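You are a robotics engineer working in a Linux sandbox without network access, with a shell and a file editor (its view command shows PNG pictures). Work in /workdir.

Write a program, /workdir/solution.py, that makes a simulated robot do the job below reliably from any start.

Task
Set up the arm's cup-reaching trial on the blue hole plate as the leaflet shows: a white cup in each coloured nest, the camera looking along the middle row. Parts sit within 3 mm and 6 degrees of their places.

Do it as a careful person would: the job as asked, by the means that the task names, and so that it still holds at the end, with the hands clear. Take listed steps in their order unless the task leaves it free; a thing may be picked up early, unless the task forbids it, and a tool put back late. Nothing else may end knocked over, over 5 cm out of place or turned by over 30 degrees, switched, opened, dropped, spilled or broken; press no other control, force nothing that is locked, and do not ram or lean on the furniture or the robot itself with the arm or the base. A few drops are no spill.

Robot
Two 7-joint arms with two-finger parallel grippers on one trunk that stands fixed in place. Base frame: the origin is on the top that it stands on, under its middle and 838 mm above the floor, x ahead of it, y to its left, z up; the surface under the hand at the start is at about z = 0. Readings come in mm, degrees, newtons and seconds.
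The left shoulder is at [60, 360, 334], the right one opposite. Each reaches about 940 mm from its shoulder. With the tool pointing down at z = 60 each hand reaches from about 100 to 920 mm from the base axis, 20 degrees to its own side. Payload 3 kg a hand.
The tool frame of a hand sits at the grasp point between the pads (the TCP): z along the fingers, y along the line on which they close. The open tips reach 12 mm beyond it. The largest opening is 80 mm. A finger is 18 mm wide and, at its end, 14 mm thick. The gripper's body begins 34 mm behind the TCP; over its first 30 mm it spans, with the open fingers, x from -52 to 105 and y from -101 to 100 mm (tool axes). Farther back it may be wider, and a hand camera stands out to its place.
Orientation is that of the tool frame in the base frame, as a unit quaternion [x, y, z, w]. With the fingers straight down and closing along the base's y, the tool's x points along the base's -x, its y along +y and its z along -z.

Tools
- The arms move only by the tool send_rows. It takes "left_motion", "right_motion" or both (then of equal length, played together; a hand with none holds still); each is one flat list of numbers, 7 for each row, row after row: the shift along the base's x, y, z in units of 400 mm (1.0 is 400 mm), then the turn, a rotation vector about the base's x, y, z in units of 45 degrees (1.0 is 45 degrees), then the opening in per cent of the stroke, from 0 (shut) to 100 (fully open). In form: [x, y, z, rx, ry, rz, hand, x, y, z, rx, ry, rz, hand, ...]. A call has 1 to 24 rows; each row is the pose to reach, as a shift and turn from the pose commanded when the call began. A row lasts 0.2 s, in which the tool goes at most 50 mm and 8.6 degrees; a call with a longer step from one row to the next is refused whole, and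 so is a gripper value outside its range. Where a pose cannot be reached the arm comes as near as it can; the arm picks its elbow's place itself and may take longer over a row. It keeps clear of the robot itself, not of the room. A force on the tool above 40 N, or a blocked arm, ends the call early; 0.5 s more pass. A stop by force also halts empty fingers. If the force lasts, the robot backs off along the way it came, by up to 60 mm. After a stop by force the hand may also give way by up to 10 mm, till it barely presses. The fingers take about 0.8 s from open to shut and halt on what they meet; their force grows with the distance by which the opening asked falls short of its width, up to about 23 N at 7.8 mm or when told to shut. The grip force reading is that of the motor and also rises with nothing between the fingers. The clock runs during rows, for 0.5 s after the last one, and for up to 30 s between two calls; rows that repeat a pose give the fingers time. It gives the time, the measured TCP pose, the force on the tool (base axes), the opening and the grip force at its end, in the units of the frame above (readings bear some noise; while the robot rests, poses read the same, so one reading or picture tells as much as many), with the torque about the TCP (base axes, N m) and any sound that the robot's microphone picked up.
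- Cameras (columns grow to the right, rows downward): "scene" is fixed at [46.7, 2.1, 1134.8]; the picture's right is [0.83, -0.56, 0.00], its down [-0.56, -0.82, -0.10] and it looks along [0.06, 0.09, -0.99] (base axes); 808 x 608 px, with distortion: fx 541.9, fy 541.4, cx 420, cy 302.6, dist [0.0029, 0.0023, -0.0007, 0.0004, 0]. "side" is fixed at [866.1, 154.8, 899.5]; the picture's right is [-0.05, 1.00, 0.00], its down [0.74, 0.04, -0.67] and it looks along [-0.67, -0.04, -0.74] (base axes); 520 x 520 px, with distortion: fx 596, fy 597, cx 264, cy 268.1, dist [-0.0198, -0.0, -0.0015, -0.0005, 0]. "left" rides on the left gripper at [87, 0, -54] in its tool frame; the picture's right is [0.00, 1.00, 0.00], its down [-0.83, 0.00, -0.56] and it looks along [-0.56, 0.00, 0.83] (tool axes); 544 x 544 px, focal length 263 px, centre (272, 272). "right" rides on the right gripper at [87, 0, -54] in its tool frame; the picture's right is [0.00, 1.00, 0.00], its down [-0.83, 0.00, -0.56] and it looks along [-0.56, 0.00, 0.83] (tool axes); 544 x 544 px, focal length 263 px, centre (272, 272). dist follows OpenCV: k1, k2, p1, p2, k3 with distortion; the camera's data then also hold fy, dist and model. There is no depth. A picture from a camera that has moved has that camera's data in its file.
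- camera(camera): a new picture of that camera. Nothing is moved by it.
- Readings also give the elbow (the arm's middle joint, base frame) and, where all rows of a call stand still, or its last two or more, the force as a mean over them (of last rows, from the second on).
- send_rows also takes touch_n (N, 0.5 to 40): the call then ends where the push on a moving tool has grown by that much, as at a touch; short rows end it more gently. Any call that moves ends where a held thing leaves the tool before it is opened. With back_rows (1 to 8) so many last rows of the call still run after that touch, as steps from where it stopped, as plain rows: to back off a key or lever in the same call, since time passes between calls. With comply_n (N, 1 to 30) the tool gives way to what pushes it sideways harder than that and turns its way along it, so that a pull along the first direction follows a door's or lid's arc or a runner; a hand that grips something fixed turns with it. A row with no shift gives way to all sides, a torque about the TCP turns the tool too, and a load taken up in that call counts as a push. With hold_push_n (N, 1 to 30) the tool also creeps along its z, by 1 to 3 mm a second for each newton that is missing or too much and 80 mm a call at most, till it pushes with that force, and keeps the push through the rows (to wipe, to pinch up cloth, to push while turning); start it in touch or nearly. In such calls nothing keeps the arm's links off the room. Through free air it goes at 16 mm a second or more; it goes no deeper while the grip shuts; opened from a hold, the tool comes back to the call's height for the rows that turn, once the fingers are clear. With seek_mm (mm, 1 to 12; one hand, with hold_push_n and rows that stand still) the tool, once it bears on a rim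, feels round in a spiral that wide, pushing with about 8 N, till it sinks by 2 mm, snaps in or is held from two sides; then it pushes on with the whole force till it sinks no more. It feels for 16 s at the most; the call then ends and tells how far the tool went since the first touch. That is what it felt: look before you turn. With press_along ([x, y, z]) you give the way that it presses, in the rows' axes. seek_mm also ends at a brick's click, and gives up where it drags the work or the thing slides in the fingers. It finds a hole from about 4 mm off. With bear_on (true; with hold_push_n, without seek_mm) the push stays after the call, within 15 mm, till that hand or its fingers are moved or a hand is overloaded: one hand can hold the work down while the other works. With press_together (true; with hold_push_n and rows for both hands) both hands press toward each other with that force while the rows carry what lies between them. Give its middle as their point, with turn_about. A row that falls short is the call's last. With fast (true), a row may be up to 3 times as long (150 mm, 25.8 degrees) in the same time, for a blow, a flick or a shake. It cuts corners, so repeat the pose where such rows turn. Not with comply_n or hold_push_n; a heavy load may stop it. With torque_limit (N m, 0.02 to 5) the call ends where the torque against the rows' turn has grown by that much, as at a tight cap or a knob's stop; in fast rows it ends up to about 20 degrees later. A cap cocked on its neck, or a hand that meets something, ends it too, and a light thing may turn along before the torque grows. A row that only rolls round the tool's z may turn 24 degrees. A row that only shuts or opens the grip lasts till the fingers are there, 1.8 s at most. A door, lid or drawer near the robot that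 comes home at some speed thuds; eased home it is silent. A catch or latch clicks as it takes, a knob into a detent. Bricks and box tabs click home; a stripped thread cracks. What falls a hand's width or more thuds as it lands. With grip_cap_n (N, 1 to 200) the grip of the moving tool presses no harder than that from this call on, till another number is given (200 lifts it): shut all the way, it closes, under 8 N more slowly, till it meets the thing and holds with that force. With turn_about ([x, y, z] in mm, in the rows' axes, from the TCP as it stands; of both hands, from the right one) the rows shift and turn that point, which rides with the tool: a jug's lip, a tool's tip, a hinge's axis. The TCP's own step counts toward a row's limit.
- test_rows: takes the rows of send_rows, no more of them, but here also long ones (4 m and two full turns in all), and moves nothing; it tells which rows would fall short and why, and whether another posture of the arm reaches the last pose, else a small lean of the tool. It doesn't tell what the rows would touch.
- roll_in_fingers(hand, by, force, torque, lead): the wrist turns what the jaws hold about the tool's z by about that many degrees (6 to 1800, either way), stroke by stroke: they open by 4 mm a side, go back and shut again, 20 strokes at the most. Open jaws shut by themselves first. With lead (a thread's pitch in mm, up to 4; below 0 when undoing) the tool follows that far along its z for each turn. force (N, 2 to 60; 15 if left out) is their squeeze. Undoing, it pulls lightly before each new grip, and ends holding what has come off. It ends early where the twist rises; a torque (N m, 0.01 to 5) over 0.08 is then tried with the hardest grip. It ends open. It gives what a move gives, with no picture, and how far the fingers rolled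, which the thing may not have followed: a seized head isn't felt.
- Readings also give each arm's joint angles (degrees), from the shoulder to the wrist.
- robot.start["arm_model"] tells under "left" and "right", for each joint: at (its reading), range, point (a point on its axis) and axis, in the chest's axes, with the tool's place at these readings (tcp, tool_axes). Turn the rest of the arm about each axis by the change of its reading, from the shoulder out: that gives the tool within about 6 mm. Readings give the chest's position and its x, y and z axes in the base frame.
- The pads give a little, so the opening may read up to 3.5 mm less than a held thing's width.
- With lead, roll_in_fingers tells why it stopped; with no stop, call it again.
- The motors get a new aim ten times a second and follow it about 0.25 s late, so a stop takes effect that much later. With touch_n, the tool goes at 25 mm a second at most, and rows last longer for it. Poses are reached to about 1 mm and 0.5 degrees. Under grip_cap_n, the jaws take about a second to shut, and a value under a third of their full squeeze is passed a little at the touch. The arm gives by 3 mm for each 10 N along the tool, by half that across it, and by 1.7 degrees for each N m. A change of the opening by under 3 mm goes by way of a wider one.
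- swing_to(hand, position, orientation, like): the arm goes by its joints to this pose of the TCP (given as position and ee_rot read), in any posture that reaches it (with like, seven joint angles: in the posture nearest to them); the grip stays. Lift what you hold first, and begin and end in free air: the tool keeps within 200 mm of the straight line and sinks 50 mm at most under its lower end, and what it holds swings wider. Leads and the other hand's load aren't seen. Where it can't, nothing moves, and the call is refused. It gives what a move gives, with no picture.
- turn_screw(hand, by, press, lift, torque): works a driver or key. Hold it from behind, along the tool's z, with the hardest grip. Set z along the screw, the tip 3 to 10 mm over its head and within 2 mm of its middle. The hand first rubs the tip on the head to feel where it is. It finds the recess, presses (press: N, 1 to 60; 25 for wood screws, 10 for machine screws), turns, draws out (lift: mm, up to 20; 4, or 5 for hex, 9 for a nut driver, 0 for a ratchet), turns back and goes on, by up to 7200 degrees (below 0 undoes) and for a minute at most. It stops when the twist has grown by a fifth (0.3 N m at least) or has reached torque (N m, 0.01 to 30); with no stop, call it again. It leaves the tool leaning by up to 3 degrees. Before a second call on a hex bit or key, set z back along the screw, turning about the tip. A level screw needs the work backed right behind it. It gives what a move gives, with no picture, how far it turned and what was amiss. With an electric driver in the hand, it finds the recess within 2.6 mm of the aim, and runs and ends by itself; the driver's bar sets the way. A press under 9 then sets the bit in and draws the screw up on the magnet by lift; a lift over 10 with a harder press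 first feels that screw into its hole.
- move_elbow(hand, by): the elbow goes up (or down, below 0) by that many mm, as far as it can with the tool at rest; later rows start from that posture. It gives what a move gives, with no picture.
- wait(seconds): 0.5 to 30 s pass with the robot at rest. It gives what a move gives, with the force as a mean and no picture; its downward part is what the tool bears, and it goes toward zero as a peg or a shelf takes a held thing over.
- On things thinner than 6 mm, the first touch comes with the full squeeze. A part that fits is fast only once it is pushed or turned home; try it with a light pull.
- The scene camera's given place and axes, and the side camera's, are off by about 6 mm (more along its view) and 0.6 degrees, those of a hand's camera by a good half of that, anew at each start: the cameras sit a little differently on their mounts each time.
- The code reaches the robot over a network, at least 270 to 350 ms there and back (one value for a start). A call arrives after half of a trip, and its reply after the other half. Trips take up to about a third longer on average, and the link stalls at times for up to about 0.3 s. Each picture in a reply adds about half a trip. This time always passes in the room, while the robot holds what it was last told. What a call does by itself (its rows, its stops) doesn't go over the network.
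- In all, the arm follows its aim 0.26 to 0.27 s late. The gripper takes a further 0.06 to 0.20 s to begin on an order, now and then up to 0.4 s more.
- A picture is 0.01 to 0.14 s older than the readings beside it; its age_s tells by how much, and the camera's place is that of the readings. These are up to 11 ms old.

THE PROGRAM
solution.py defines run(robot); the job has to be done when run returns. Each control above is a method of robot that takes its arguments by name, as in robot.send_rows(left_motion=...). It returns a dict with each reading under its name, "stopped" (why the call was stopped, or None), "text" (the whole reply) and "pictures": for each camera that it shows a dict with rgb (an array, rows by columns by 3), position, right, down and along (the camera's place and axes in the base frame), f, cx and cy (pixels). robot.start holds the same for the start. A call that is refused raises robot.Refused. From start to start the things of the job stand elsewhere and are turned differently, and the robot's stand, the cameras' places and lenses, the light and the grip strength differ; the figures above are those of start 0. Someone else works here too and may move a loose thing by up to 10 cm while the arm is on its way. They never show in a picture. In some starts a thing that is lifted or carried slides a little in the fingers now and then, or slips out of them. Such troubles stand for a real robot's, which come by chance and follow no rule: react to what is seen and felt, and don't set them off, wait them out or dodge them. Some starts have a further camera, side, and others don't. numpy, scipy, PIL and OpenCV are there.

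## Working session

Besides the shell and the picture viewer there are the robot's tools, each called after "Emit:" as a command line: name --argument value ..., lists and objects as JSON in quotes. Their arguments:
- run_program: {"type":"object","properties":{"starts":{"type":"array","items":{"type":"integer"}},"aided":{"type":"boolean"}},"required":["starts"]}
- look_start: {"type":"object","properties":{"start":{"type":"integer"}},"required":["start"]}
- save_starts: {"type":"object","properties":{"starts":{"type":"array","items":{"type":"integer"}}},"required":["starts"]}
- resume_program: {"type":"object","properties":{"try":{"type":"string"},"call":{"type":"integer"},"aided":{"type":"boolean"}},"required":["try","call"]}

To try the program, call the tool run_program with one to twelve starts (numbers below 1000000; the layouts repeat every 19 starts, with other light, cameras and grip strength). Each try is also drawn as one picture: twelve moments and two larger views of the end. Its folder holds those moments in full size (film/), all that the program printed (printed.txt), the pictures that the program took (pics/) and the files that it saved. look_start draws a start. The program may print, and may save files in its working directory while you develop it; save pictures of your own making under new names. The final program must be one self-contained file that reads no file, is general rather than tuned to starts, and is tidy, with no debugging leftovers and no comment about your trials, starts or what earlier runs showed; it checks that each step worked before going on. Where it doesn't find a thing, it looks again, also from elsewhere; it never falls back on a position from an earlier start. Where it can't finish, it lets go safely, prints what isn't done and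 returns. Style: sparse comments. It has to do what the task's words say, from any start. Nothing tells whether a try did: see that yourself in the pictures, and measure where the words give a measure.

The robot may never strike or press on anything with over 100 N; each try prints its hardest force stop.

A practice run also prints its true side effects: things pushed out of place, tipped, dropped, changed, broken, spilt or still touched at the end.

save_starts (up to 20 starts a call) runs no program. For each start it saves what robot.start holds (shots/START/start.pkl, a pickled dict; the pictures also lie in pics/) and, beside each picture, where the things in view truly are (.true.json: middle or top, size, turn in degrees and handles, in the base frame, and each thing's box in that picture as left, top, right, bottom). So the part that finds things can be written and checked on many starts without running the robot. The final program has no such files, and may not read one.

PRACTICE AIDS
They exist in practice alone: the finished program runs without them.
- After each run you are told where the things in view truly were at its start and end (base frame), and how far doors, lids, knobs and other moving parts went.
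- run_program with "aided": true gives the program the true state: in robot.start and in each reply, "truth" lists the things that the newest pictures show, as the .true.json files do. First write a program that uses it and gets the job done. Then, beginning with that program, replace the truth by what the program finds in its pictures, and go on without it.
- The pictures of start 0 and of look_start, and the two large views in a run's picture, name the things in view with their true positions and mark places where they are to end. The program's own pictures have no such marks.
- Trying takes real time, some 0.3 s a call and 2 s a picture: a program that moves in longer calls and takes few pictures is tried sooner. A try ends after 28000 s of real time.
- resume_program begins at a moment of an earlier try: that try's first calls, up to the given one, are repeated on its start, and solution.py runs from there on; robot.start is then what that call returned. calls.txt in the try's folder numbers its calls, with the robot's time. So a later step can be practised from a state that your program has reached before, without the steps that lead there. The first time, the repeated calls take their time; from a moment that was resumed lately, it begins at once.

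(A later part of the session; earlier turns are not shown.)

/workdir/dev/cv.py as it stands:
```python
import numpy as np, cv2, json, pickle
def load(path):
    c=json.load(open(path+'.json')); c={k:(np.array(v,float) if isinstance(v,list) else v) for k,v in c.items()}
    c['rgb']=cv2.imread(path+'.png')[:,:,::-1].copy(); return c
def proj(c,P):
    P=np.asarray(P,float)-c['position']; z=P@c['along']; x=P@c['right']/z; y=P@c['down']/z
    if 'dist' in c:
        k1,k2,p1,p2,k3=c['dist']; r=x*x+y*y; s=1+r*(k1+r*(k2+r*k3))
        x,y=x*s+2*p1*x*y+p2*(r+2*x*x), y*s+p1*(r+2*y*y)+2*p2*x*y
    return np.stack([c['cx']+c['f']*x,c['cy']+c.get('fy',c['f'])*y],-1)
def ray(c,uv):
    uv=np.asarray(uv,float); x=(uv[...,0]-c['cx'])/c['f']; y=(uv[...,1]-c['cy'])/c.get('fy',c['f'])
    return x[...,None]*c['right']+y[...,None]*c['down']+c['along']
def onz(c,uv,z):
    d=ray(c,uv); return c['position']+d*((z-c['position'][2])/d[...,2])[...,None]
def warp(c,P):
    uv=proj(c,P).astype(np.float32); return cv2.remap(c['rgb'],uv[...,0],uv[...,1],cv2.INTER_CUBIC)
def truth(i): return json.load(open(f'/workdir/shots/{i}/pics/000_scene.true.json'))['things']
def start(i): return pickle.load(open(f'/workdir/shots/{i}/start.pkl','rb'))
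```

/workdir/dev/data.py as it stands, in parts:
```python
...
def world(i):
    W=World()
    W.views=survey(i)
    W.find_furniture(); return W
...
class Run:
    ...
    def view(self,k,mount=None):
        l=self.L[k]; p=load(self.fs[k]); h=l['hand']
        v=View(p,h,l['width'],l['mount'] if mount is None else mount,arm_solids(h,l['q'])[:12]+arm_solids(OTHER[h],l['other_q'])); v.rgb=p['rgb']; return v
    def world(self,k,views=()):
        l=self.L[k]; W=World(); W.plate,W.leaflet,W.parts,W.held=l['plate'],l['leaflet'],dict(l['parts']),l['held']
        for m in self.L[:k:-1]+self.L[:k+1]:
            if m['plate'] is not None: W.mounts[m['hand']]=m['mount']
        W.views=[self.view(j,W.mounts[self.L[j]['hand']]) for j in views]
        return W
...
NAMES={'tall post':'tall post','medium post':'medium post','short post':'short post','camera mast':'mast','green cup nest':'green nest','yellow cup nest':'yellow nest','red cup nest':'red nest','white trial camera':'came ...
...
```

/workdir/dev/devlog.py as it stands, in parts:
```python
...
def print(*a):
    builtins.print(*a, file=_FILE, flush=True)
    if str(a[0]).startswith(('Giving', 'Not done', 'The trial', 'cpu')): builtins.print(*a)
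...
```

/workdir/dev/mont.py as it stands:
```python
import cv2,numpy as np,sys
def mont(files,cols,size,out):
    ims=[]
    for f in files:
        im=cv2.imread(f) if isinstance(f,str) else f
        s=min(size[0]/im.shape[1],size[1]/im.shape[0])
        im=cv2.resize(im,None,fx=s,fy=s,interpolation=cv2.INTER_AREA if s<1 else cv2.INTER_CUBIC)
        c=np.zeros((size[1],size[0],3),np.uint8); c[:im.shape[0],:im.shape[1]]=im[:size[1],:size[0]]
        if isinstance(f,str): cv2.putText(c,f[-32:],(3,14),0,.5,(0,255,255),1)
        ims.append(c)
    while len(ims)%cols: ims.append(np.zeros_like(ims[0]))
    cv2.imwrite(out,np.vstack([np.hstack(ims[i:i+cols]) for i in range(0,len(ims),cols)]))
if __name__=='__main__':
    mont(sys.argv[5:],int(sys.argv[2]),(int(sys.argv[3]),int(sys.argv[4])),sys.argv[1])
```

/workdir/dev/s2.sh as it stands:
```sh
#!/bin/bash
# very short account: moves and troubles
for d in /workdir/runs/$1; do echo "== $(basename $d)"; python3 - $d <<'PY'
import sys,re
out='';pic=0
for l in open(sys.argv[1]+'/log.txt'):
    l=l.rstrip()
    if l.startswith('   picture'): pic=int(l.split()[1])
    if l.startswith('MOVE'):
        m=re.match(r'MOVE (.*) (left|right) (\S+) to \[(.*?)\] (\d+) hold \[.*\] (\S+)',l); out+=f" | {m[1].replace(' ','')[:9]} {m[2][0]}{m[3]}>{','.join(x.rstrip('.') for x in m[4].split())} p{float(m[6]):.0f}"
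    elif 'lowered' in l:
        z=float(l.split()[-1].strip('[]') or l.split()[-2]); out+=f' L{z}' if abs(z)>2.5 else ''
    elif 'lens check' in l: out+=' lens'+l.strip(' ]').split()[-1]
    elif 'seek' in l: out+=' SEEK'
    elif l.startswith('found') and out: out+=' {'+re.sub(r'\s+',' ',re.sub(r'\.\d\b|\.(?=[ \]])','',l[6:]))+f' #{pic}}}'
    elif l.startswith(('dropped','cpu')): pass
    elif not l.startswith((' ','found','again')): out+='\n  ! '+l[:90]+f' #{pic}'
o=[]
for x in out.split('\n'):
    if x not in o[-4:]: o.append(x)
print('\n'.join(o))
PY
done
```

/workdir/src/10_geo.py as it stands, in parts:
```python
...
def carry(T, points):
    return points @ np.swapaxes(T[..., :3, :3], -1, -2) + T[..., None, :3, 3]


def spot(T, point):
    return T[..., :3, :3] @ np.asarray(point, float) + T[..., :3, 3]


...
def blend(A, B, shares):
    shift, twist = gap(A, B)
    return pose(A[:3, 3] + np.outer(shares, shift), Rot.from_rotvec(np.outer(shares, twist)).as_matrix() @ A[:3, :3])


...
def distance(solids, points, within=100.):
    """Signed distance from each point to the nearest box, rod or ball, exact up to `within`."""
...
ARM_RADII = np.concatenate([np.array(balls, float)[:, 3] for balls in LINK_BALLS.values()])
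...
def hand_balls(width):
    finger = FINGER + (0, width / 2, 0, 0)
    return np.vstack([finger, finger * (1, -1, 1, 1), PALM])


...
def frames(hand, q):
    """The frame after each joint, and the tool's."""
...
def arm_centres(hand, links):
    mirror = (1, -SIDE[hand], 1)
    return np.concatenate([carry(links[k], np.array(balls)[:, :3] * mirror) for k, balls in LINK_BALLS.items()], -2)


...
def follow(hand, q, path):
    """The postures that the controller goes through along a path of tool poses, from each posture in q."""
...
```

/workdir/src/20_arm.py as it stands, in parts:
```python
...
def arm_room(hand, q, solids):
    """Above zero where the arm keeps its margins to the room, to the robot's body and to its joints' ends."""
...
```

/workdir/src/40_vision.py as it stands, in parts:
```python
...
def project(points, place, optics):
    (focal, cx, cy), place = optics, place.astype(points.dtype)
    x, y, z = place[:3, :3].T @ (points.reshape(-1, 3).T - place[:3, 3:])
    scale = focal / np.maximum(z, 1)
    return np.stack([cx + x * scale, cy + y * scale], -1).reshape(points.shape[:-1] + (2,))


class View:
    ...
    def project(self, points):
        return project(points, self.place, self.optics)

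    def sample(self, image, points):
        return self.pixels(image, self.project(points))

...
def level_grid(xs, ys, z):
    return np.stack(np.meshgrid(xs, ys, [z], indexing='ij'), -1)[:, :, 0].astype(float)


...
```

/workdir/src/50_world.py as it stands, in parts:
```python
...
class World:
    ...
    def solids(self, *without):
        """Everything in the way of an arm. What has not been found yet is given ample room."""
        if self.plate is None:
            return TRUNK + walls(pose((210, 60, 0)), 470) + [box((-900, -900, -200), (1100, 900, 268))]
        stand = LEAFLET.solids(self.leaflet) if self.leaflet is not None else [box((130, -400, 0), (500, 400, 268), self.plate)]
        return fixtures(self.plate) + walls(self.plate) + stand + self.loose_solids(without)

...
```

Emit:
run_program --starts '[109,110,111,112,113,107]' --aided true

```text
start 109: the program ran to its end; ended at 605 s after 279 calls; force stops 0; side effects: none; picture: runs/018_start109/film.png
truly, at the start (base frame, mm): short post middle [441.0, 61.0, 22.0], turned 174.0 degrees; red cup nest middle [425.0, -62.0, 15.0], turned 34.0 degrees; white trial cup middle [418.0, 356.0, 25.0], turned 95.0 degrees; medium post middle [187.0, -33.0, 35.0], turned -177.0 degrees; yellow cup nest middle [263.0, 305.0, 15.0], turned -112.0 degrees; white trial cup middle [332.0, 388.0, 25.0], turned -179.0 degrees; tall post middle [449.0, -327.0, 47.0], turned -143.0 degrees; green cup nest middle [132.0, -131.0, 15.0], turned -156.0 degrees; white trial cup middle [48.0, 205.0, 25.0], turned -9.0 degrees; camera mast middle [415.0, -215.0, 69.0], turned -90.0 degrees; white trial camera middle [263.0, 168.0, 39.0], turned -58.0 degrees; leaflet middle [579.0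, 10.0, 133.0], turned -90.0 degrees; camera lead middle [802.0, 521.0, 19.0]; cell camera head middle [877.0, 431.0, 123.0], turned to 0.0 degrees (shut -90.0, open 90.0); cell camera lens middle [898.0, 406.0, 132.0], turned to -0.1 degrees (shut -15.0, open 60.0); cell camera middle [876.0, 452.0, 87.0], turned -90.0 degrees
truly, at the end (base frame, mm): short post middle [255.0, -45.0, 26.0], turned -171.0 degrees; red cup nest middle [255.0, -44.0, 49.0], turned 34.0 degrees; white trial cup middle [367.0, 11.0, 104.0], turned 20.0 degrees; medium post middle [365.0, 10.0, 39.0], turned -176.0 degrees; yellow cup nest middle [365.0, 10.0, 74.0], turned -172.0 degrees; white trial cup middle [365.0, -101.0, 129.0], turned 121.0 degrees; tall post middle [365.0, -100.0, 51.0], turned -158.0 degrees; green cup nest middle [365.0, -100.0, 99.0], turned -112.0 degrees; white trial cup middle [256.0, -45.0, 79.0], turned 65.0 degrees; camera mast middle [310.0, 120.0, 69.0], turned 154.0 degrees; white trial camera middle [310.0, 117.0, 158.0], turned 1.0 degrees
truly, parts that move: cell camera head turns from -90 (shut) to 90 (open) degrees: 0 at the start, 0 to 0 on the way, 0 at the end; cell camera lens turns from -15 (shut) to 60 (open) degrees: -0.1 at the start, -0.1 to -0.1 on the way, -0.1 at the end; tester lid clamp turns from 0 (shut) to 90 (open) degrees: 90 at the start, 90 to 90 on the way, 90 at the end; tester lid turns from 0 (shut) to 100 (open) degrees: -0 at the start, -0 to -0 on the way, -0 at the end; sprung pin bed slides from 0 (shut) to 1 (open) mm: -0 at the start, -0 to -0 on the way, -0 at the end
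The trial is set up.
cpu 117

start 110: the program ran to its end; ended at 513 s after 239 calls; force stops 0; side effects: none; picture: runs/018_start110/film.png
truly, at the start (base frame, mm): short post middle [236.0, -269.0, 22.0], turned 74.0 degrees; red cup nest middle [160.0, -21.0, 15.0], turned 171.0 degrees; white trial cup middle [254.0, 321.0, 25.0], turned -80.0 degrees; medium post middle [75.0, -41.0, 35.0], turned -62.0 degrees; yellow cup nest middle [419.0, 279.0, 14.0], turned -168.0 degrees; white trial cup middle [425.0, 72.0, 25.0], turned 94.0 degrees; tall post middle [448.0, -106.0, 47.0], turned 81.0 degrees; green cup nest middle [254.0, 189.0, 15.0], turned -7.0 degrees; white trial cup middle [103.0, 95.0, 25.0], turned 118.0 degrees; camera mast middle [415.0, -215.0, 69.0], turned -90.0 degrees; white trial camera middle [171.0, 78.0, 24.0], turned 90.0 degrees; leaflet middle [606.0, -25.0, 133.0], turned -85.0 degrees; cell camera head middle [877.0, 431.0, 123.0], turned to 0.0 degrees (shut -90.0, open 90.0); cell camera lens middle [898.0, 406.0, 132.0], turned to -0.1 degrees (shut -15.0, open 60.0); camera lead middle [802.0, 521.0, 19.0]; cell camera middle [876.0, 452.0, 87.0], turned -90.0 degrees
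truly, at the end (base frame, mm): short post middle [255.0, -45.0, 26.0], turned 59.0 degrees; red cup nest middle [255.0, -45.0, 49.0], turned -129.0 degrees; white trial cup middle [365.0, -100.0, 129.0], turned -50.0 degrees; medium post middle [365.0, 10.0, 39.0], turned -47.0 degrees; yellow cup nest middle [365.0, 10.0, 74.0], turned -153.0 degrees; white trial cup middle [364.0, 11.0, 104.0], turned 79.0 degrees; tall post middle [365.0, -100.0, 51.0], turned 126.0 degrees; green cup nest middle [365.0, -100.0, 99.0], turned -96.0 degrees; white trial cup middle [254.0, -45.0, 79.0], turned 88.0 degrees; camera mast middle [310.0, 120.0, 69.0], turned 14.0 degrees; white trial camera middle [310.0, 117.0, 158.0], turned -1.0 degrees
truly, parts that move: cell camera head turns from -90 (shut) to 90 (open) degrees: 0 at the start, 0 to 0 on the way, 0 at the end; cell camera lens turns from -15 (shut) to 60 (open) degrees: -0.1 at the start, -0.1 to -0.1 on the way, -0.1 at the end; tester lid clamp turns from 0 (shut) to 90 (open) degrees: 90 at the start, 90 to 90 on the way, 90 at the end; tester lid turns from 0 (shut) to 100 (open) degrees: -0 at the start, -0 to -0 on the way, -0 at the end; sprung pin bed slides from 0 (shut) to 1 (open) mm: -0 at the start, -0 to -0 on the way, -0 at the end
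The trial is set up.
cpu 84

start 111: the program ran to its end; ended at 702 s after 302 calls; force stops 3, the hardest at 40 N; side effects: none; picture: runs/018_start111/film.png
truly, at the start (base frame, mm): short post middle [263.0, -139.0, 22.0], turned 125.0 degrees; red cup nest middle [175.0, -117.0, 15.0], turned -129.0 degrees; white trial cup middle [104.0, 83.0, 25.0], turned -151.0 degrees; medium post middle [448.0, -277.0, 35.0], turned -162.0 degrees; yellow cup nest middle [409.0, 174.0, 14.0], turned 92.0 degrees; white trial cup middle [84.0, 209.0, 25.0], turned -65.0 degrees; tall post middle [450.0, -66.0, 13.0], turned 87.0 degrees; green cup nest middle [500.0, 305.0, 15.0], turned -116.0 degrees; white trial cup middle [382.0, 334.0, 25.0], turned -97.0 degrees; camera mast middle [415.0, -215.0, 69.0], turned -90.0 degrees; white trial camera middle [233.0, 311.0, 23.0], turned -8.0 degrees; leaflet middle [621.0, -49.0, 133.0], turned -98.0 degrees
truly, at the end (base frame, mm): short post middle [255.0, -45.0, 26.0], turned 140.0 degrees; red cup nest middle [255.0, -46.0, 49.0], turned -144.0 degrees; white trial cup middle [254.0, -45.0, 79.0], turned -94.0 degrees; medium post middle [365.0, 10.0, 39.0], turned -162.0 degrees; yellow cup nest middle [365.0, 10.0, 74.0], turned 125.0 degrees; white trial cup middle [366.0, -101.0, 129.0], turned -64.0 degrees; tall post middle [365.0, -100.0, 51.0], turned 4.0 degrees; green cup nest middle [365.0, -100.0, 99.0], turned -86.0 degrees; white trial cup middle [364.0, 9.0, 104.0], turned -112.0 degrees; camera mast middle [310.0, 120.0, 69.0], turned -75.0 degrees; white trial camera middle [310.0, 117.0, 158.0], turned 2.0 degrees
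truly, parts that move: tester lid clamp turns from 0 (shut) to 90 (open) degrees: 90 at the start, 90 to 90 on the way, 90 at the end; tester lid turns from 0 (shut) to 100 (open) degrees: -0 at the start, -0 to -0 on the way, -0 at the end
The trial is set up.
cpu 133

start 112: the program ran to its end; ended at 451 s after 210 calls; force stops 0; side effects: none; picture: runs/018_start112/film.png
truly, at the start (base frame, mm): short post middle [116.0, -60.0, 22.0], turned 61.0 degrees; red cup nest middle [413.0, 312.0, 15.0], turned -129.0 degrees; white trial cup middle [272.0, 317.0, 25.0], turned -38.0 degrees; medium post middle [443.0, -155.0, 35.0], turned -67.0 degrees; yellow cup nest middle [387.0, 399.0, 15.0], turned 156.0 degrees; white trial cup middle [117.0, 43.0, 25.0], turned 178.0 degrees; tall post middle [356.0, -159.0, 47.0], turned -15.0 degrees; green cup nest middle [418.0, 35.0, 14.0], turned 164.0 degrees; white trial cup middle [503.0, 313.0, 25.0], turned 150.0 degrees; camera mast middle [415.0, -215.0, 69.0], turned -90.0 degrees; white trial camera middle [418.0, 159.0, 24.0], turned 175.0 degrees; leaflet middle [618.0, -44.0, 133.0], turned -98.0 degrees
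truly, at the end (base frame, mm): short post middle [255.0, -45.0, 26.0], turned 62.0 degrees; red cup nest middle [255.0, -45.0, 49.0], turned -174.0 degrees; white trial cup middle [365.0, 10.0, 104.0], turned -113.0 degrees; medium post middle [365.0, 10.0, 39.0], turned -38.0 degrees; yellow cup nest middle [365.0, 10.0, 74.0], turned 141.0 degrees; white trial cup middle [254.0, -46.0, 79.0], turned 118.0 degrees; tall post middle [365.0, -100.0, 51.0], turned 30.0 degrees; green cup nest middle [365.0, -100.0, 99.0], turned 169.0 degrees; white trial cup middle [364.0, -100.0, 129.0], turned 135.0 degrees; camera mast middle [310.0, 120.0, 69.0], turned -75.0 degrees; white trial camera middle [310.0, 117.0, 158.0], turned 1.0 degrees
truly, parts that move: tester lid clamp turns from 0 (shut) to 90 (open) degrees: 90 at the start, 90 to 90 on the way, 90 at the end; tester lid turns from 0 (shut) to 100 (open) degrees: -0 at the start, -0 to -0 on the way, -0 at the end; sprung pin bed slides from 0 (shut) to 1 (open) mm: -0 at the start, -0 to -0 on the way, -0 at the end; cell camera head turns from -90 (shut) to 90 (open) degrees: 0 at the start, 0 to 0 on the way, 0 at the end; cell camera lens turns from -15 (shut) to 60 (open) degrees: -0.1 at the start, -0.1 to -0.1 on the way, -0.1 at the end
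The trial is set up.
cpu 73

start 113: the program ran to its end; ended at 473 s after 223 calls; force stops 0; side effects: none; picture: runs/018_start113/film.png
truly, at the start (base frame, mm): short post middle [165.0, -211.0, 22.0], turned -98.0 degrees; red cup nest middle [412.0, 96.0, 14.0], turned -88.0 degrees; white trial cup middle [127.0, 202.0, 25.0], turned 77.0 degrees; medium post middle [100.0, 16.0, 35.0], turned 178.0 degrees; yellow cup nest middle [207.0, 185.0, 14.0], turned -90.0 degrees; white trial cup middle [177.0, 421.0, 25.0], turned -18.0 degrees; tall post middle [414.0, -114.0, 47.0], turned -66.0 degrees; green cup nest middle [429.0, 197.0, 15.0], turned 74.0 degrees; white trial cup middle [463.0, 445.0, 25.0], turned 72.0 degrees; camera mast middle [415.0, -165.0, 69.0], turned -90.0 degrees; white trial camera middle [299.0, 360.0, 39.0], turned -96.0 degrees; leaflet middle [616.0, -18.0, 133.0], turned -99.0 degrees
truly, at the end (base frame, mm): short post middle [255.0, 5.0, 26.0], turned -128.0 degrees; red cup nest middle [255.0, 6.0, 49.0], turned -169.0 degrees; white trial cup middle [255.0, 5.0, 79.0], turned 33.0 degrees; medium post middle [365.0, 60.0, 39.0], turned -167.0 degrees; yellow cup nest middle [365.0, 61.0, 74.0], turned -79.0 degrees; white trial cup middle [365.0, -50.0, 129.0], turned -123.0 degrees; tall post middle [365.0, -50.0, 51.0], turned -110.0 degrees; green cup nest middle [365.0, -50.0, 99.0], turned 61.0 degrees; white trial cup middle [364.0, 60.0, 104.0], turned 72.0 degrees; camera mast middle [310.0, 170.0, 69.0], turned -105.0 degrees; white trial camera middle [310.0, 167.0, 158.0], turned 0.0 degrees
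truly, parts that move: tester lid turns from 0 (shut) to 100 (open) degrees: -0 at the start, -0 to -0 on the way, -0 at the end; cell camera head turns from -90 (shut) to 90 (open) degrees: 0 at the start, 0 to 0 on the way, 0 at the end; tester lid clamp turns from 0 (shut) to 90 (open) degrees: 90 at the start, 90 to 90 on the way, 90 at the end
The trial is set up.
cpu 76

start 107: the program ran to its end; ended at 488 s after 219 calls; force stops 0; side effects: none; picture: runs/018_start107/film.png
truly, at the start (base frame, mm): short post middle [223.0, -250.0, 22.0], turned -136.0 degrees; red cup nest middle [199.0, -17.0, 15.0], turned -158.0 degrees; white trial cup middle [383.0, 347.0, 25.0], turned 108.0 degrees; medium post middle [70.0, 48.0, 35.0], turned 31.0 degrees; yellow cup nest middle [95.0, 196.0, 15.0], turned -68.0 degrees; white trial cup middle [152.0, 78.0, 25.0], turned 133.0 degrees; tall post middle [439.0, -123.0, 47.0], turned -87.0 degrees; green cup nest middle [266.0, 167.0, 14.0], turned 26.0 degrees; white trial cup middle [504.0, 272.0, 25.0], turned 139.0 degrees; camera mast middle [415.0, -215.0, 69.0], turned -90.0 degrees; white trial camera middle [278.0, 314.0, 39.0], turned -5.0 degrees; leaflet middle [597.0, -30.0, 133.0], turned -85.0 degrees
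truly, at the end (base frame, mm): short post middle [255.0, -45.0, 26.0], turned -121.0 degrees; red cup nest middle [254.0, -45.0, 49.0], turned -144.0 degrees; white trial cup middle [364.0, -99.0, 129.0], turned 108.0 degrees; medium post middle [365.0, 10.0, 39.0], turned -29.0 degrees; yellow cup nest middle [365.0, 10.0, 74.0], turned -113.0 degrees; white trial cup middle [255.0, -44.0, 79.0], turned 58.0 degrees; tall post middle [365.0, -100.0, 51.0], turned -42.0 degrees; green cup nest middle [365.0, -100.0, 99.0], turned 138.0 degrees; white trial cup middle [364.0, 11.0, 104.0], turned 139.0 degrees; camera mast middle [310.0, 120.0, 69.0], turned -30.0 degrees; white trial camera middle [310.0, 117.0, 158.0], turned 0.0 degrees
truly, parts that move: tester lid clamp turns from 0 (shut) to 90 (open) degrees: 90 at the start, 90 to 90 on the way, 90 at the end; tester lid turns from 0 (shut) to 100 (open) degrees: -0 at the start, -0 to -0 on the way, -0 at the end; sprung pin bed slides from 0 (shut) to 1 (open) mm: -0 at the start, -0 to -0 on the way, -0 at the end
The trial is set up.
cpu 90
```

```bash
cd /workdir/dev; ./s2.sh '018*' | cut -c1-700; grep -n -B7 -A4 -i "force\b.*\(40\|above\|limit\)\|stopped in" ../runs/018_start111/log.txt | cut -c1-230 | head -70
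```

```text
== 018_start107
 | tallpost l1.0>365,-100,4 p0 | mediumpos r4.7>365,10,4 p20 | shortpost l2.3>255,-45,4 p0 | mast l1.2>310,120,4 p0 | rednest l1.4>255,-45,34 p10 | yellownes r2.5>365,10,59 p10 | greennest r2.9>365,-100,84 p30 | camera r2.4>310,120,119 p10 lens2. | cup3 r1.0>255,-45,54 p0 | cup1 r1.5>365,10,79 p0 | cup2 r1.5>365,-100,104 p0
  ! The trial is set up. #51
== 018_start109
 | tallpost l1.5>366,-99,4 p10 | mediumpos l0.6>365,11,4 p0 | shortpost l1.1>255,-44,4 p0 | mast l1.2>310,121,4 p0
  ! the mast slipped out #18 {mast 0.64 [353 190 31] 90 #27} {camera 0.55 [200 101 23] 92 #27} | mast r6.4>310,121,4 p60 | rednest r1.6>255,-44,34 p0 | yellownes r1.7>365,11,59 p10 | greennest l2.3>365,-99,84 p10 | camera r6.7>310,121,119 p60 lens30.5 | camera r1.3>310,121,119 p0 lens1. | cup3 r2.7>255,-44,54 p20 | cup2 r1.5>365,11,79 p10 | cup1 r1.7>365,-99,104 p10
  ! The trial is set up. #65
== 018_start110
 | tallpost l0.9>365,-100,4 p0 | mediumpos l3.8>365,10,4 p20 | shortpost l1.5>255,-45,4 p10 | mast l1.3>309,120,4 p0 | rednest l1.4>255,-45,34 p10 | yellownes l2.5>364,10,59 p30 | greennest r2.4>365,-100,84 p10 | camera l7.5>309,120,119 p80 lens18. | camera r1.8>309,120,119 p0 lens-0.47 | cup2 r1.1>255,-45,54 p10 | cup1 r0.9>365,10,79 p10 | cup3 r1.9>365,-100,104 p20
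  ! The trial is set up. #55
== 018_start111
 | tallpost l2.1>263,25,31 p90 | tallpost l5.9>365,-100,4 p40 | mediumpos l1.0>365,10,4 p0 | shortpost l1.7>255,-45,4 p10 | mast l1.2>310,120,4 p0 | rednest l1.4>255,-45,34 p10 | yellownes l2.5>365,10,59 p30 | greennest l1.5>365,-100,84 p10 | camera r8.9>348,-375,24 p110 L4.6 | camera r6.2>310,120,119 p60 SEEK lens150.51 | camera r1.7>310,120,119 p0 lens2.02 | cup2 r1.2>255,-45,54 p10
  ! not where expected: cup 2 #53 {cup 2 0 [153 -0 25 ] 0 #62} | cup2 l1.1>255,-45,54 p10 | cup1 l1.1>365,10,79 p10 | cup3 r3.4>365,-100,104 p20
  ! The trial is set up. #80
== 018_start112
 | tallpost l0.9>365,-100,4 p0 | mediumpos l0.8>365,10,4 p10 | shortpost l1.4>255,-45,4 p10 | mast l1.2>310,120,4 p0 | rednest l1.6>255,-45,34 p0 | yellownes l1.6>365,10,59 p10 | greennest l1.8>365,-100,84 p10 | camera l7.4>310,120,119 p80 lens1.49 | cup2 r2.2>255,-45,54 p20 | cup3 r1.8>365,10,79 p10 | cup1 r1.7>365,-100,104 p10
  ! The trial is set up. #51
== 018_start113
 | tallpost l1.1>366,-50,4 p10 | mediumpos l3.2>365,60,4 p30 | shortpost l1.7>255,5,4 p10 | yellownes r3.0>205,-165,4 p30 | mast r1.5>310,170,4 p0 | rednest r2.1>255,5,34 p30 | yellownes r1.8>365,60,59 p10 | greennest r1.5>365,-50,84 p10 | camera r1.9>310,170,119 p10 lens0.02 | cup2 r1.0>255,5,54 p10 | cup1 l1.8>365,60,79 p10 | cup3 l4.8>365,-50,104 p60
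  ! The trial is set up. #54
225-  345s right rows touch at [231.8 292.7  28.5] off [0.1 0.1 0.1] 0.2 w 60.1 F [-0.4, 0.7, 0.0] 
226-  347s right rows grip_ at [232.  292.5  28.6] off [ 0.3 -0.1  0.2] 0.2 w 44.8 F [-1.1, -0.5, 0.1] 
227-  349s right rows  at [232.1 292.3  88.4] off [ 0.4 -0.3  0. ] 0.4 w 44.8 F [0.4, 0.1, -1.5] 
228-  352s right swing  at [256.4 104.7 279.6] off [ 0.1 -0.4 -0. ] 0.3 w 44.8 F [0.3, 0.1, -0.7] 
229-  356s right swing  at [ 367.9 -371.9   89.4] off [ 0.1 -0.1 -0.2] 0.2 w 44.8 F [0.4, -0.3, -0.5] 
230-   picture 34 [309.94   9.83   0.  ] [2.4 2.3 0.6]
231-   in hand 0.52 0.51 [-0.   0.   0.4] [13.6 -0.  -4.9]
232:  360s right rows touch at [ 368.  -373.3   34.3] off [-0.1  0.2  1. ] 0.3 w 44.8 F [0.5, 0.0, -1.5] stopped in row 3 (right hand): the force on the tool passed 
233:  362s right rows hold_ press at [ 368.1 -372.9   33.9] off [ 0.1  0.4 -0.4] 0.3 w 44.8 F [0.0, 1.5, -1.1] stopped in row 4 (right hand): the force on the tool passed 
234-   lowered [0.  0.6 4.6]
235:  363s right rows grip_ at [ 368.  -373.2   34.2] off [-0.1 -0.3  0.3] 0.2 w 58.0 F [-1.5, 0.5, 4.8] stopped in row 1 (right hand): the force on the tool passed 
236-  365s right rows  at [ 356.2 -410.8   91.5] off [-0.2 -0.2 -0.7] 0.2 w 59.5 F [0.4, -0.2, 0.1] 
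237-   picture 35 [309.94   9.83   0.  ] [2.4 2.3 0.6]
238-   track camera 0.39 [-9.9  3.8  0. ] <--
239-  368s right swing  at [ 355.1 -135.5  302.2] off [ 0.1 -0.5  0.2] 0.3 w 59.5 F [-0.9, 0.5, -0.8] 
--
276-  431s right rows  at [ 359.8 -368.2   88.9] off [-0.5 -0.2  0. ] 0.2 w 44.6 F [-0.5, 0.7, -1.0] 
277-  434s right swing  at [ 400.1 -137.6  159.7] off [-0.6  0.6  0.2] 0.2 w 44.6 F [0.1, -0.1, -1.1] 
278-  437s right swing  at [315.8 117.8 201.7] off [ 0.2  0.2 -0.1] 0.1 w 44.6 F [0.6, -0.5, -0.1] 
279-   picture 46 [309.95   9.83   0.  ] [2.4 2.3 0.5]
280-   in hand 0.29 0.45 [-2.4  0.   2.9] [-0.  -0.2 -0. ]
281-  441s right rows touch at [319.  116.  158.9] off [-0.  -0.3 -0.2] 0.2 w 44.6 F [-0.9, -0.3, -0.4] 
282-  444s right rows hold_ press at [319.4 115.7 155.2] off [ 0.4 -0.6 -3.9] 0.2 w 44.6 F [-0.3, 0.2, 6.6] 
283:  458s right rows hold_ seek_ press at [316.3 116.9 141.2] off [ -2.7   0.6 -17.9] 0.9 w 44.6 F [0.6, 0.1, 0.5] stopped in row 4 (right hand): it sank and bears again, or i
284-   lowered [-2.7  0.6  0.1]
285-  459s right rows grip_ at [316.3 116.8 141.2] off [ 0.  -0.1  0. ] 0.0 w 59.9 F [-0.5, 0.5, 0.1] 
286-  461s right rows  at [372.6  94.5 175.9] off [-0.1  0.2 -0.1] 0.0 w 59.9 F [-0.3, 0.3, 0.6] 
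287-   picture 47 [309.95   9.83   0.  ] [2.4 2.3 0.5]
```

```bash
cd /workdir/dev; export OMP_NUM_THREADS=1 OPENBLAS_NUM_THREADS=1; sed -n 218,224p ../runs/018_start111/log.txt | cut -c1-200; sed -n 232,235p ../runs/018_start111/calls.txt >/dev/null; python3 - <<'E'
from data import *
R=Run('018_start111'); ims=[]
for k in (33,34,35,46):
    l=R.L[k]; v=R.view(k); print(k,l['hand'],np.degrees(l['q']).round(),l['tool'][:3,3].round(),l['tool'][:3,:3].T.round(2).tolist(),[ (t['name'],t['centre'],t.get('tilt'),t.get('yaw')) for t in l['truth'] if 'trial camera' in t['name']])
    ims.append(v.rgb[:,:,::-1])
cv2.imwrite('m1.png',cv2.resize(np.hstack(ims),None,fx=.75,fy=.75,interpolation=cv2.INTER_AREA))
l=R.L[34]; W=R.world(34); T=l['tool'].copy(); T[:3,3]=(368,-373.3,34.3)
q=follow('right',l['q'][None],blend(l['tool'],T,[.25,.5,.75,1]))[0,-1]; links=frames('right',q); c=arm_centres('right',links)
print('q',np.degrees(q).round(),'arm centres',np.c_[c,ARM_RADII].round()[[5,7,8,9,12,16,17,18,19,20,21]])
B=hand_balls(45); P=carry(T,B[:,:3]); d=distance(W.solids(),P)-B[:,3]; o=np.argsort(d)[:4]; print(B[o],P[o].round(),d[o]); print(arm_room('right',q,W.solids()))
E
```

```text
  331s left swing  at [394.6 495.2 552.3] off [ 0.4  0.2 -0.3] 0.1 w 66.3 F [-0.7, -0.5, 0.4] 
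  335s right swing  at [ 584.  -144.5  312.3] off [-0.5  0.3  0.7] 0.3 w 79.9 F [0.3, -0.4, 0.6] 
  338s right swing  at [247.3 270.1 142.3] off [-0.2  0.  -0.6] 0.1 w 79.9 F [-0.6, -0.7, 0.0] 
  339s right swing  at [247.7 269.5  92.5] off [ 0.2 -0.6 -0.4] 0.2 w 79.9 F [-0.3, -0.6, 0.1] 
  340s right rows  at [247.8 269.5  92.7] off [ 0.3 -0.6 -0.2] 0.1 w 60.1 F [0.6, 0.0, 0.7] 
   picture 33 [309.94   9.83   0.  ] [2.4 2.3 0.6]
   track camera 0.51 [0.6 0.7 0. ] <--
33 right [ 26.  48.  46. 111. -28.  25.  -2.] [248. 270.  93.] [[-0.13, -0.95, -0.29], [-0.97, 0.05, 0.26], [-0.23, 0.31, -0.92]] [('white trial camera', [233.0, 311.0, 23.0], 93, -8.0)]
34 right [-11.  -3.  11. 168.  84.  20. -92.] [ 368. -372.   89.] [[-0.95, -0.16, -0.27], [-0.24, 0.93, 0.28], [0.21, 0.33, -0.92]] [('white trial camera', [386.0, -368.0, 83.0], 93, -82.0)]
35 right [-20.  -2.   0. 166.  66.  38. -89.] [ 356. -411.   92.] [[-0.97, -0.08, -0.25], [-0.2, 0.84, 0.51], [0.17, 0.54, -0.83]] [('white trial camera', [377.0, -369.0, 22.0], 93, -100.0)]
46 right [  12.   29.   36.  114.   40.   73. -133.] [316. 118. 202.] [[0.47, -0.18, -0.87], [-0.36, -0.93, 0.0], [-0.81, 0.31, -0.5]] [('white trial camera', [311.0, 123.0, 218.0], 1, 150.0)]
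q [ -11.   12.   10.  160.  104.   18. -115.] arm centres [[  98. -367.  516.   60.]
 [ 207. -318.  628.   58.]
 [ 206. -373.  626.   58.]
 [ 205. -428.  624.   58.]
 [ 310. -370.  480.   58.]
 [ 410. -383.  312.   44.]
 [ 411. -380.  267.   56.]
 [ 351. -364.  259.   52.]
 [ 338. -404.  241.   48.]
 [ 313. -460.  275.   48.]
 [ 322. -445.  234.   48.]]
[[  6.  -34.    9.    3. ]
 [  0.  -34.    9.    3. ]
 [  6.  -25.5   9.    3. ]
 [ -6.  -34.    9.    3. ]] [[ 372. -403.   15.]
 [ 378. -402.   16.]
 [ 370. -395.   17.]
 [ 384. -401.   18.]] [11.82 13.46 14.21 15.11]
7.0
```

View /workdir/dev/m1.png

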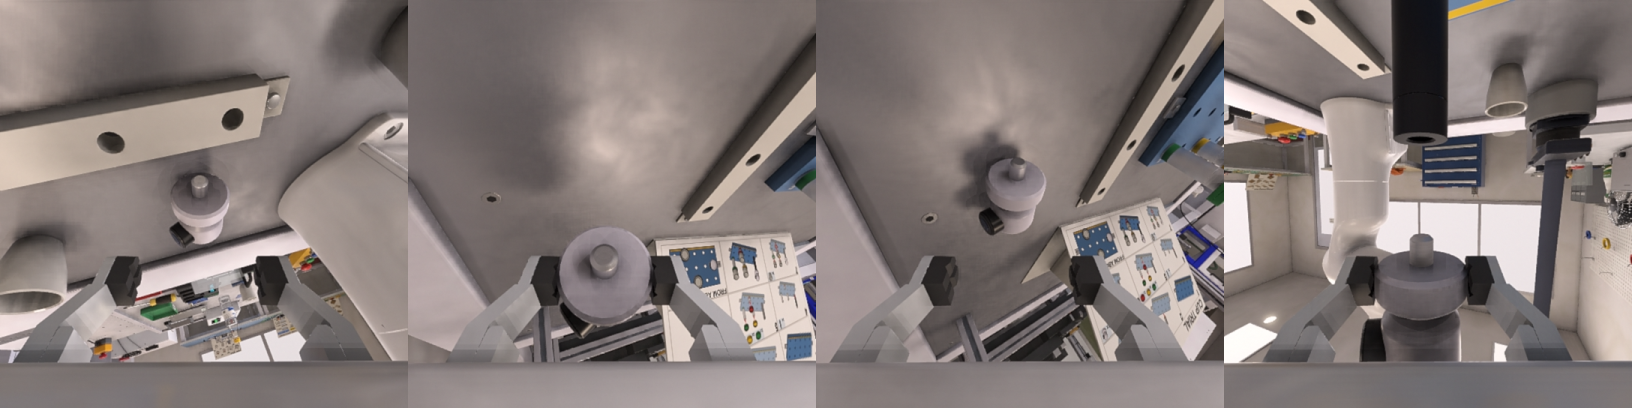

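```bash
cd /workdir/dev; export OMP_NUM_THREADS=1 OPENBLAS_NUM_THREADS=1; grep -n -i "passed" ../runs/018_start111/calls.txt | cut -c1-400; python3 - <<'E'
from data import *
R=Run('018_start111'); l=R.L[35]; W=R.world(34); T=l['tool'].copy(); T[:3,3]=(368,-373.3,34.3)
for w in (45,58):
    B=hand_balls(w); P=carry(T,B[:,:3]); d=distance(W.solids(),P)-B[:,3]; o=np.argsort(d)[:5]; print(np.c_[B[o],P[o].round(),d[o]])
print(carry(T,np.array([(x,-101,-34) for x in (-20,0,20)])))
E
```

```text
[[   6.    -34.      9.      3.    370.   -397.      8.      5.17]
 [   0.    -34.      9.      3.    376.   -397.     10.      6.66]
 [  -6.    -34.      9.      3.    382.   -397.     11.      8.14]
 [   6.    -25.5     9.      3.    369.   -390.     12.      9.47]
 [   6.    -34.      2.5     3.    369.   -401.     14.     10.54]]
[[   6.    -40.5     9.      3.    372.   -403.      5.      1.88]
 [   0.    -40.5     9.      3.    378.   -402.      6.      3.37]
 [  -6.    -40.5     9.      3.    383.   -402.      8.      4.85]
 [   6.    -32.      9.      3.    370.   -396.      9.      6.18]
 [   6.    -40.5     2.5     3.    371.   -406.     10.      7.25]]
[[ 401.69 -474.77   16.23]
 [ 382.38 -476.35   11.28]
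 [ 363.06 -477.94    6.32]]
```

```bash
cd /workdir/dev; export OMP_NUM_THREADS=1 OPENBLAS_NUM_THREADS=1; sed -n '1,3p' ../runs/018_start111/calls.txt; awk '$2>355 && $2<366' ../runs/018_start111/calls.txt | cut -c1-300; python3 - <<'E'
from data import *
R=Run('018_start111'); ims=[]
for k in (34,35,1):
    v=R.view(k); im=v.rgb[:,:,::-1].copy()
    for p,c in (((363,-478,0),(0,0,255)),((402,-475,0),(0,0,255)),((370,-397,0),(255,0,0))): cv2.circle(im,tuple(v.project(np.array([p],float))[0].round().astype(int)),4,c,1)
    ims.append(im)
cv2.imwrite('m1.png',np.hstack(ims))
E
```

```text
1 1.0 s send_rows
2 2.8 s send_rows
3 4.9 s swing_to
149 355.8 s swing_to
150 356.2 s camera
151 360.1 s send_rows
152 361.7 s send_rows
153 362.8 s send_rows
154 364.7 s send_rows
155 365.1 s camera
```

View /workdir/dev/m1.png

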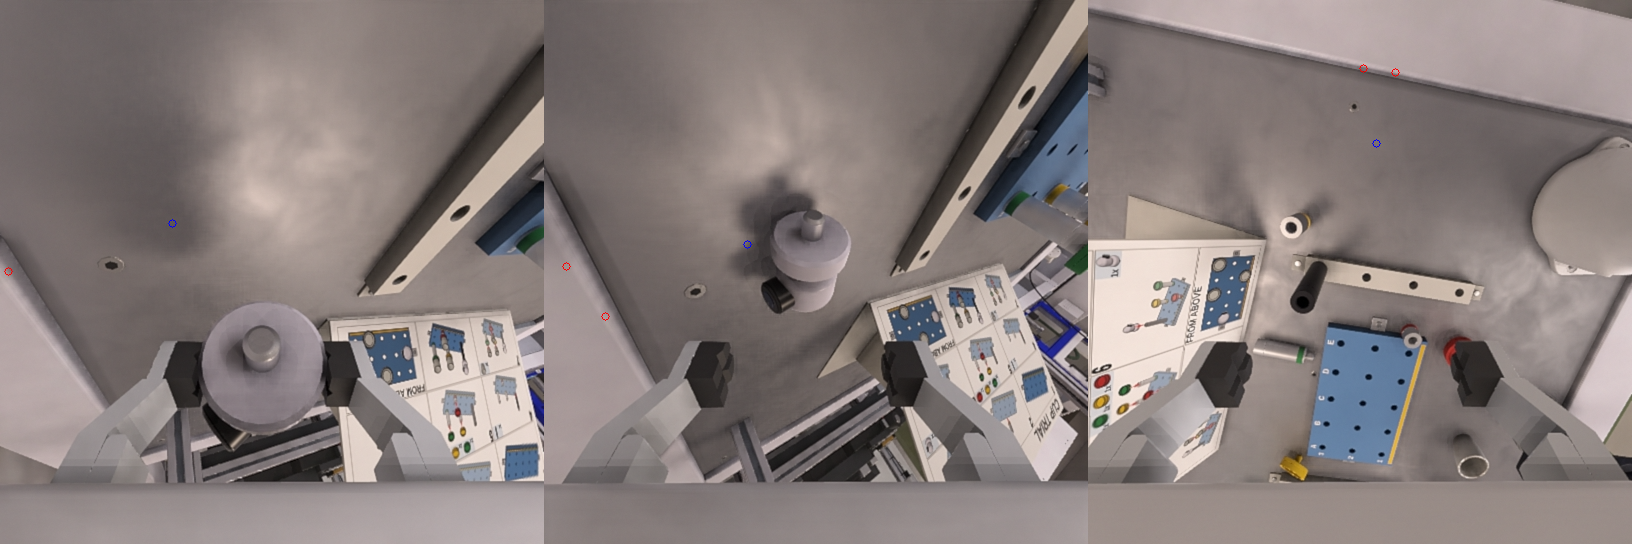

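```bash
cd /workdir/dev; export OMP_NUM_THREADS=1 OPENBLAS_NUM_THREADS=1; cat > v12.py <<'E'
from data import *
ims=[]
for i in map(int,sys.argv[1:]):
    W=world(i); G=level_grid(np.arange(-560,620,2.),np.arange(-800,800,2.),0)[::-1,::-1]; P=carry(W.plate,G.reshape(-1,3)).reshape(G.shape)
    S=[]
    for v in W.views:
        c=v.sample(v.rgb,P)*255; o=v.sample(v.open,P)>.99; d=spot(np.linalg.inv(v.place),(0,0,0))[2]+P@v.place[:3,2]; o&=d>10
        S.append(np.where(o[...,None],c,np.nan))
    im=np.uint8(np.nan_to_num(np.nanmedian(S,0)))[:,:,::-1].copy()
    for y in range(-700,800,100): cv2.putText(im,str(y),(int((798-y)/2)-12,im.shape[0]-6),0,.35,(0,255,255)); cv2.line(im,(int((798-y)/2),im.shape[0]-30),(int((798-y)/2),im.shape[0]-18),(0,255,255))
    for x in range(-500,600,100): cv2.putText(im,str(x),(0,int((618-x)/2)+4),0,.35,(0,255,255)); cv2.line(im,(30,int((618-x)/2)),(42,int((618-x)/2)),(0,255,255))
    ims.append(im); print(i,W.plate[:3,3])
cv2.imwrite('m1.png',np.vstack([np.hstack(ims[:2]),np.hstack(ims[2:])]))
E
python3 v12.py 16 0 3 9 2>/dev/null
```

```text
16 [309.72   9.94   0.  ]
0 [309.75  59.78   0.  ]
3 [209.73   9.96   0.  ]
9 [309.74  10.19   0.  ]
```

View /workdir/dev/m1.png

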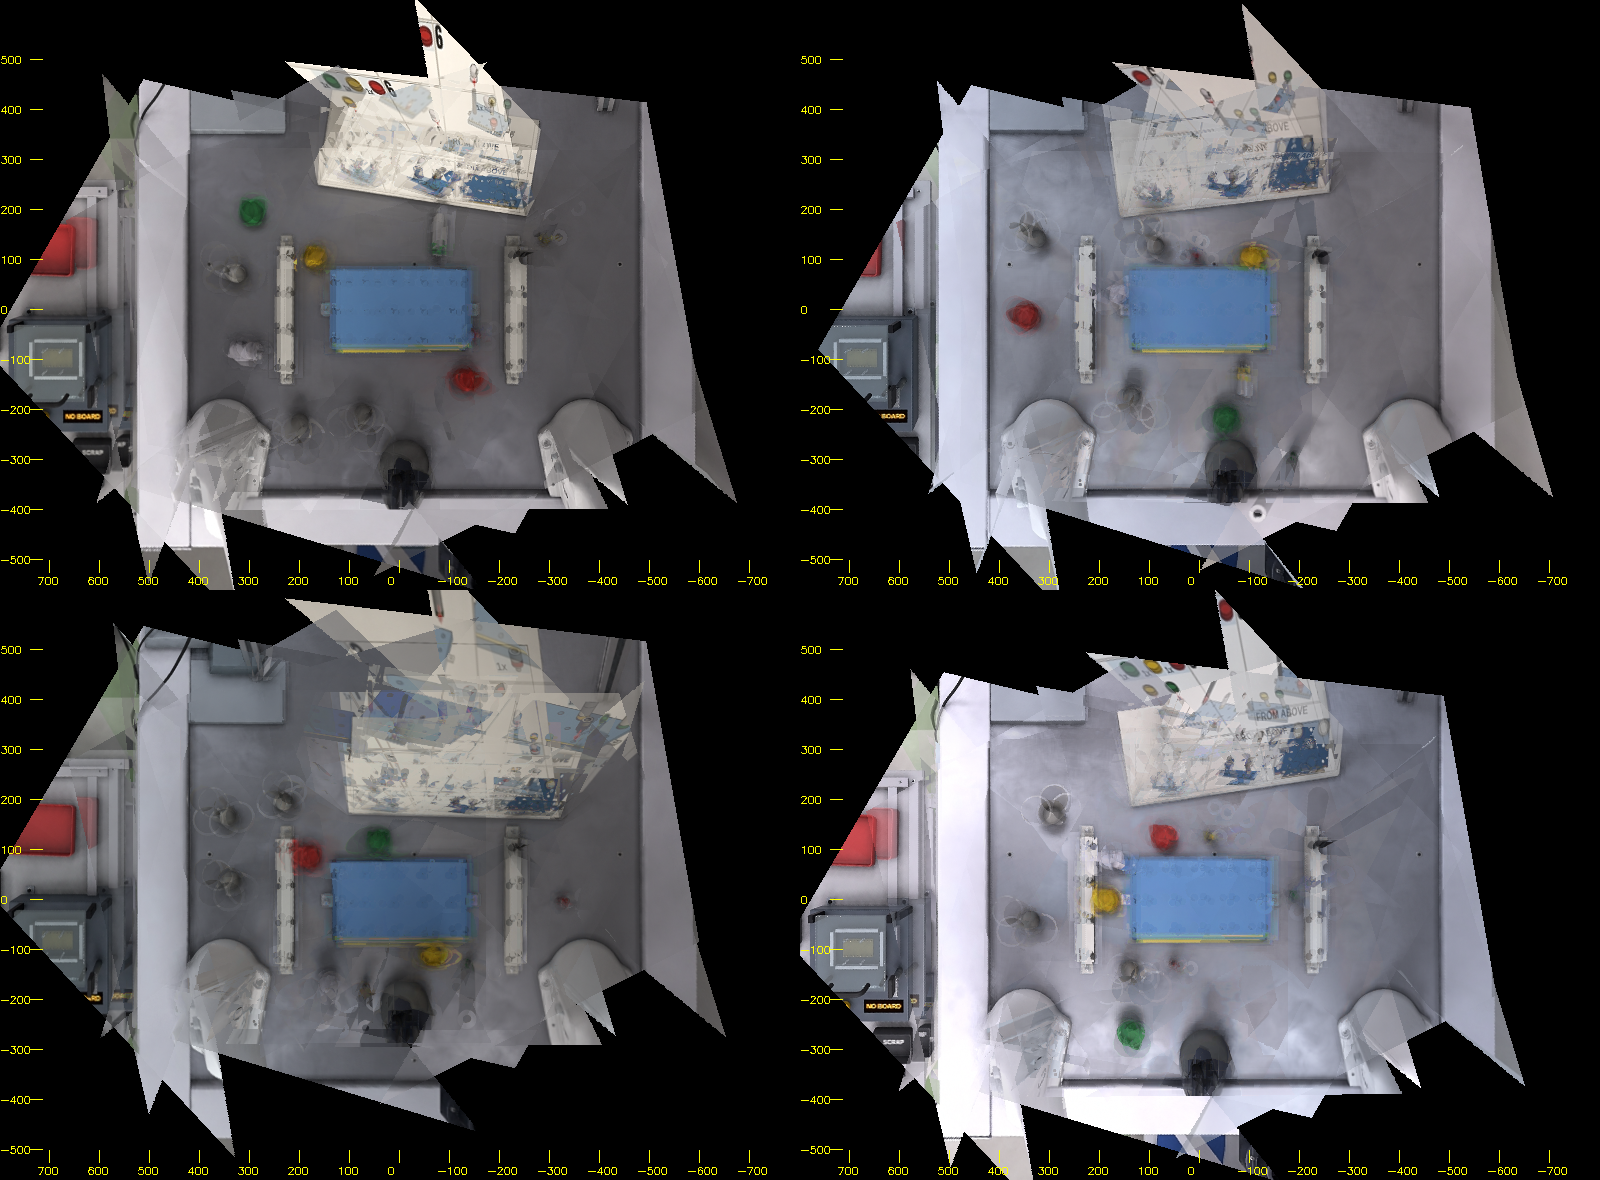

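```bash
cd /workdir/dev; export OMP_NUM_THREADS=1 OPENBLAS_NUM_THREADS=1; cat > v13.py <<'E'
from data import *
# profile across the rim from several views: where the bright top begins, against the sight's slope
R=Run('018_start111'); W=R.world(9)
for side,ys,xs in (('left',np.arange(395,545,.5),np.arange(-60,200,10.)),('right',np.arange(-455,-620,-.5),np.arange(-60,200,10.))):
    for k in range(len(R.L)):
        v=R.view(k,W.mounts[R.L[k]['hand']]); P=carry(W.plate,level_grid(xs,ys,0).reshape(-1,3)).reshape(len(xs),-1,3)
        ok=(v.sample(v.open,P)>.99).all(1); eye=spot(np.linalg.inv(W.plate),v.place[:3,3])
        if ok.sum()<5 or abs(eye[1]-ys[50])>330: continue
        g=np.log(np.median(v.sample(v.rgb,P[ok]).mean(-1),0)); d=np.diff(g); i=d[:100].argmax(); j=100+np.abs(d[100:]).argmax()
        print(side,k,'eye',eye[1:].round(),'slope',round((ys[i]-eye[1])/eye[2],2),'inner',ys[i],round(float(d[i]),2),'outer',ys[j],round((ys[j]-eye[1])/eye[2],2))
E
python3 v13.py 2>/dev/null | sort -k1,1 -k8,8n | head -50
```

```text
left 33 eye [163. 120.] slope 2.19 inner 425.0 0.05 outer 445.0 2.35
left 41 eye [293. 382.] slope 0.34 inner 423.0 0.15 outer 524.0 0.61
left 42 eye [488. 382.] slope -0.18 inner 418.5 0.11 outer 520.5 0.08
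left 5 eye [293. 382.] slope 0.34 inner 422.5 0.16 outer 523.5 0.6
left 59 eye [292. 382.] slope 0.34 inner 422.5 0.16 outer 524.0 0.61
left 6 eye [490. 382.] slope -0.19 inner 417.5 0.12 outer 520.5 0.08
left 60 eye [489. 381.] slope -0.19 inner 418.0 0.14 outer 520.0 0.08
left 66 eye [308. 176.] slope 0.67 inner 425.5 0.14 outer 541.5 1.32
left 77 eye [293. 382.] slope 0.34 inner 423.0 0.16 outer 524.0 0.61
left 78 eye [488. 381.] slope -0.18 inner 418.0 0.12 outer 520.5 0.08
left 80 eye [154. 382.] slope 0.71 inner 425.5 0.13 outer 528.5 0.98
```

```bash
cd /workdir/dev; export OMP_NUM_THREADS=1 OPENBLAS_NUM_THREADS=1; python3 - <<'E'
from data import *
R=Run('018_start111'); ims=[R.view(k).rgb[:,:,::-1] for k in (5,6)]
sc=cv2.imread('/workdir/start0/pics/000_scene.png'); ims.append(cv2.resize(sc,(723,544)))
cv2.imwrite('m1.png',np.hstack(ims))
import json
for f in glob.glob('/workdir/shots/0/pics/*scene*.true.json'):
    J=json.load(open(f)); J=J if isinstance(J,list) else J.get('things',J)
    for t in J:
        if t['name'] not in NAMES: print({k:v for k,v in t.items() if k in('name','centre','middle','top','size')})
E
```

```text
{'name': 'leaflet', 'centre': [613.0, 21.0, 133.0], 'size': [420.0, 193.0, 265.0]}
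```

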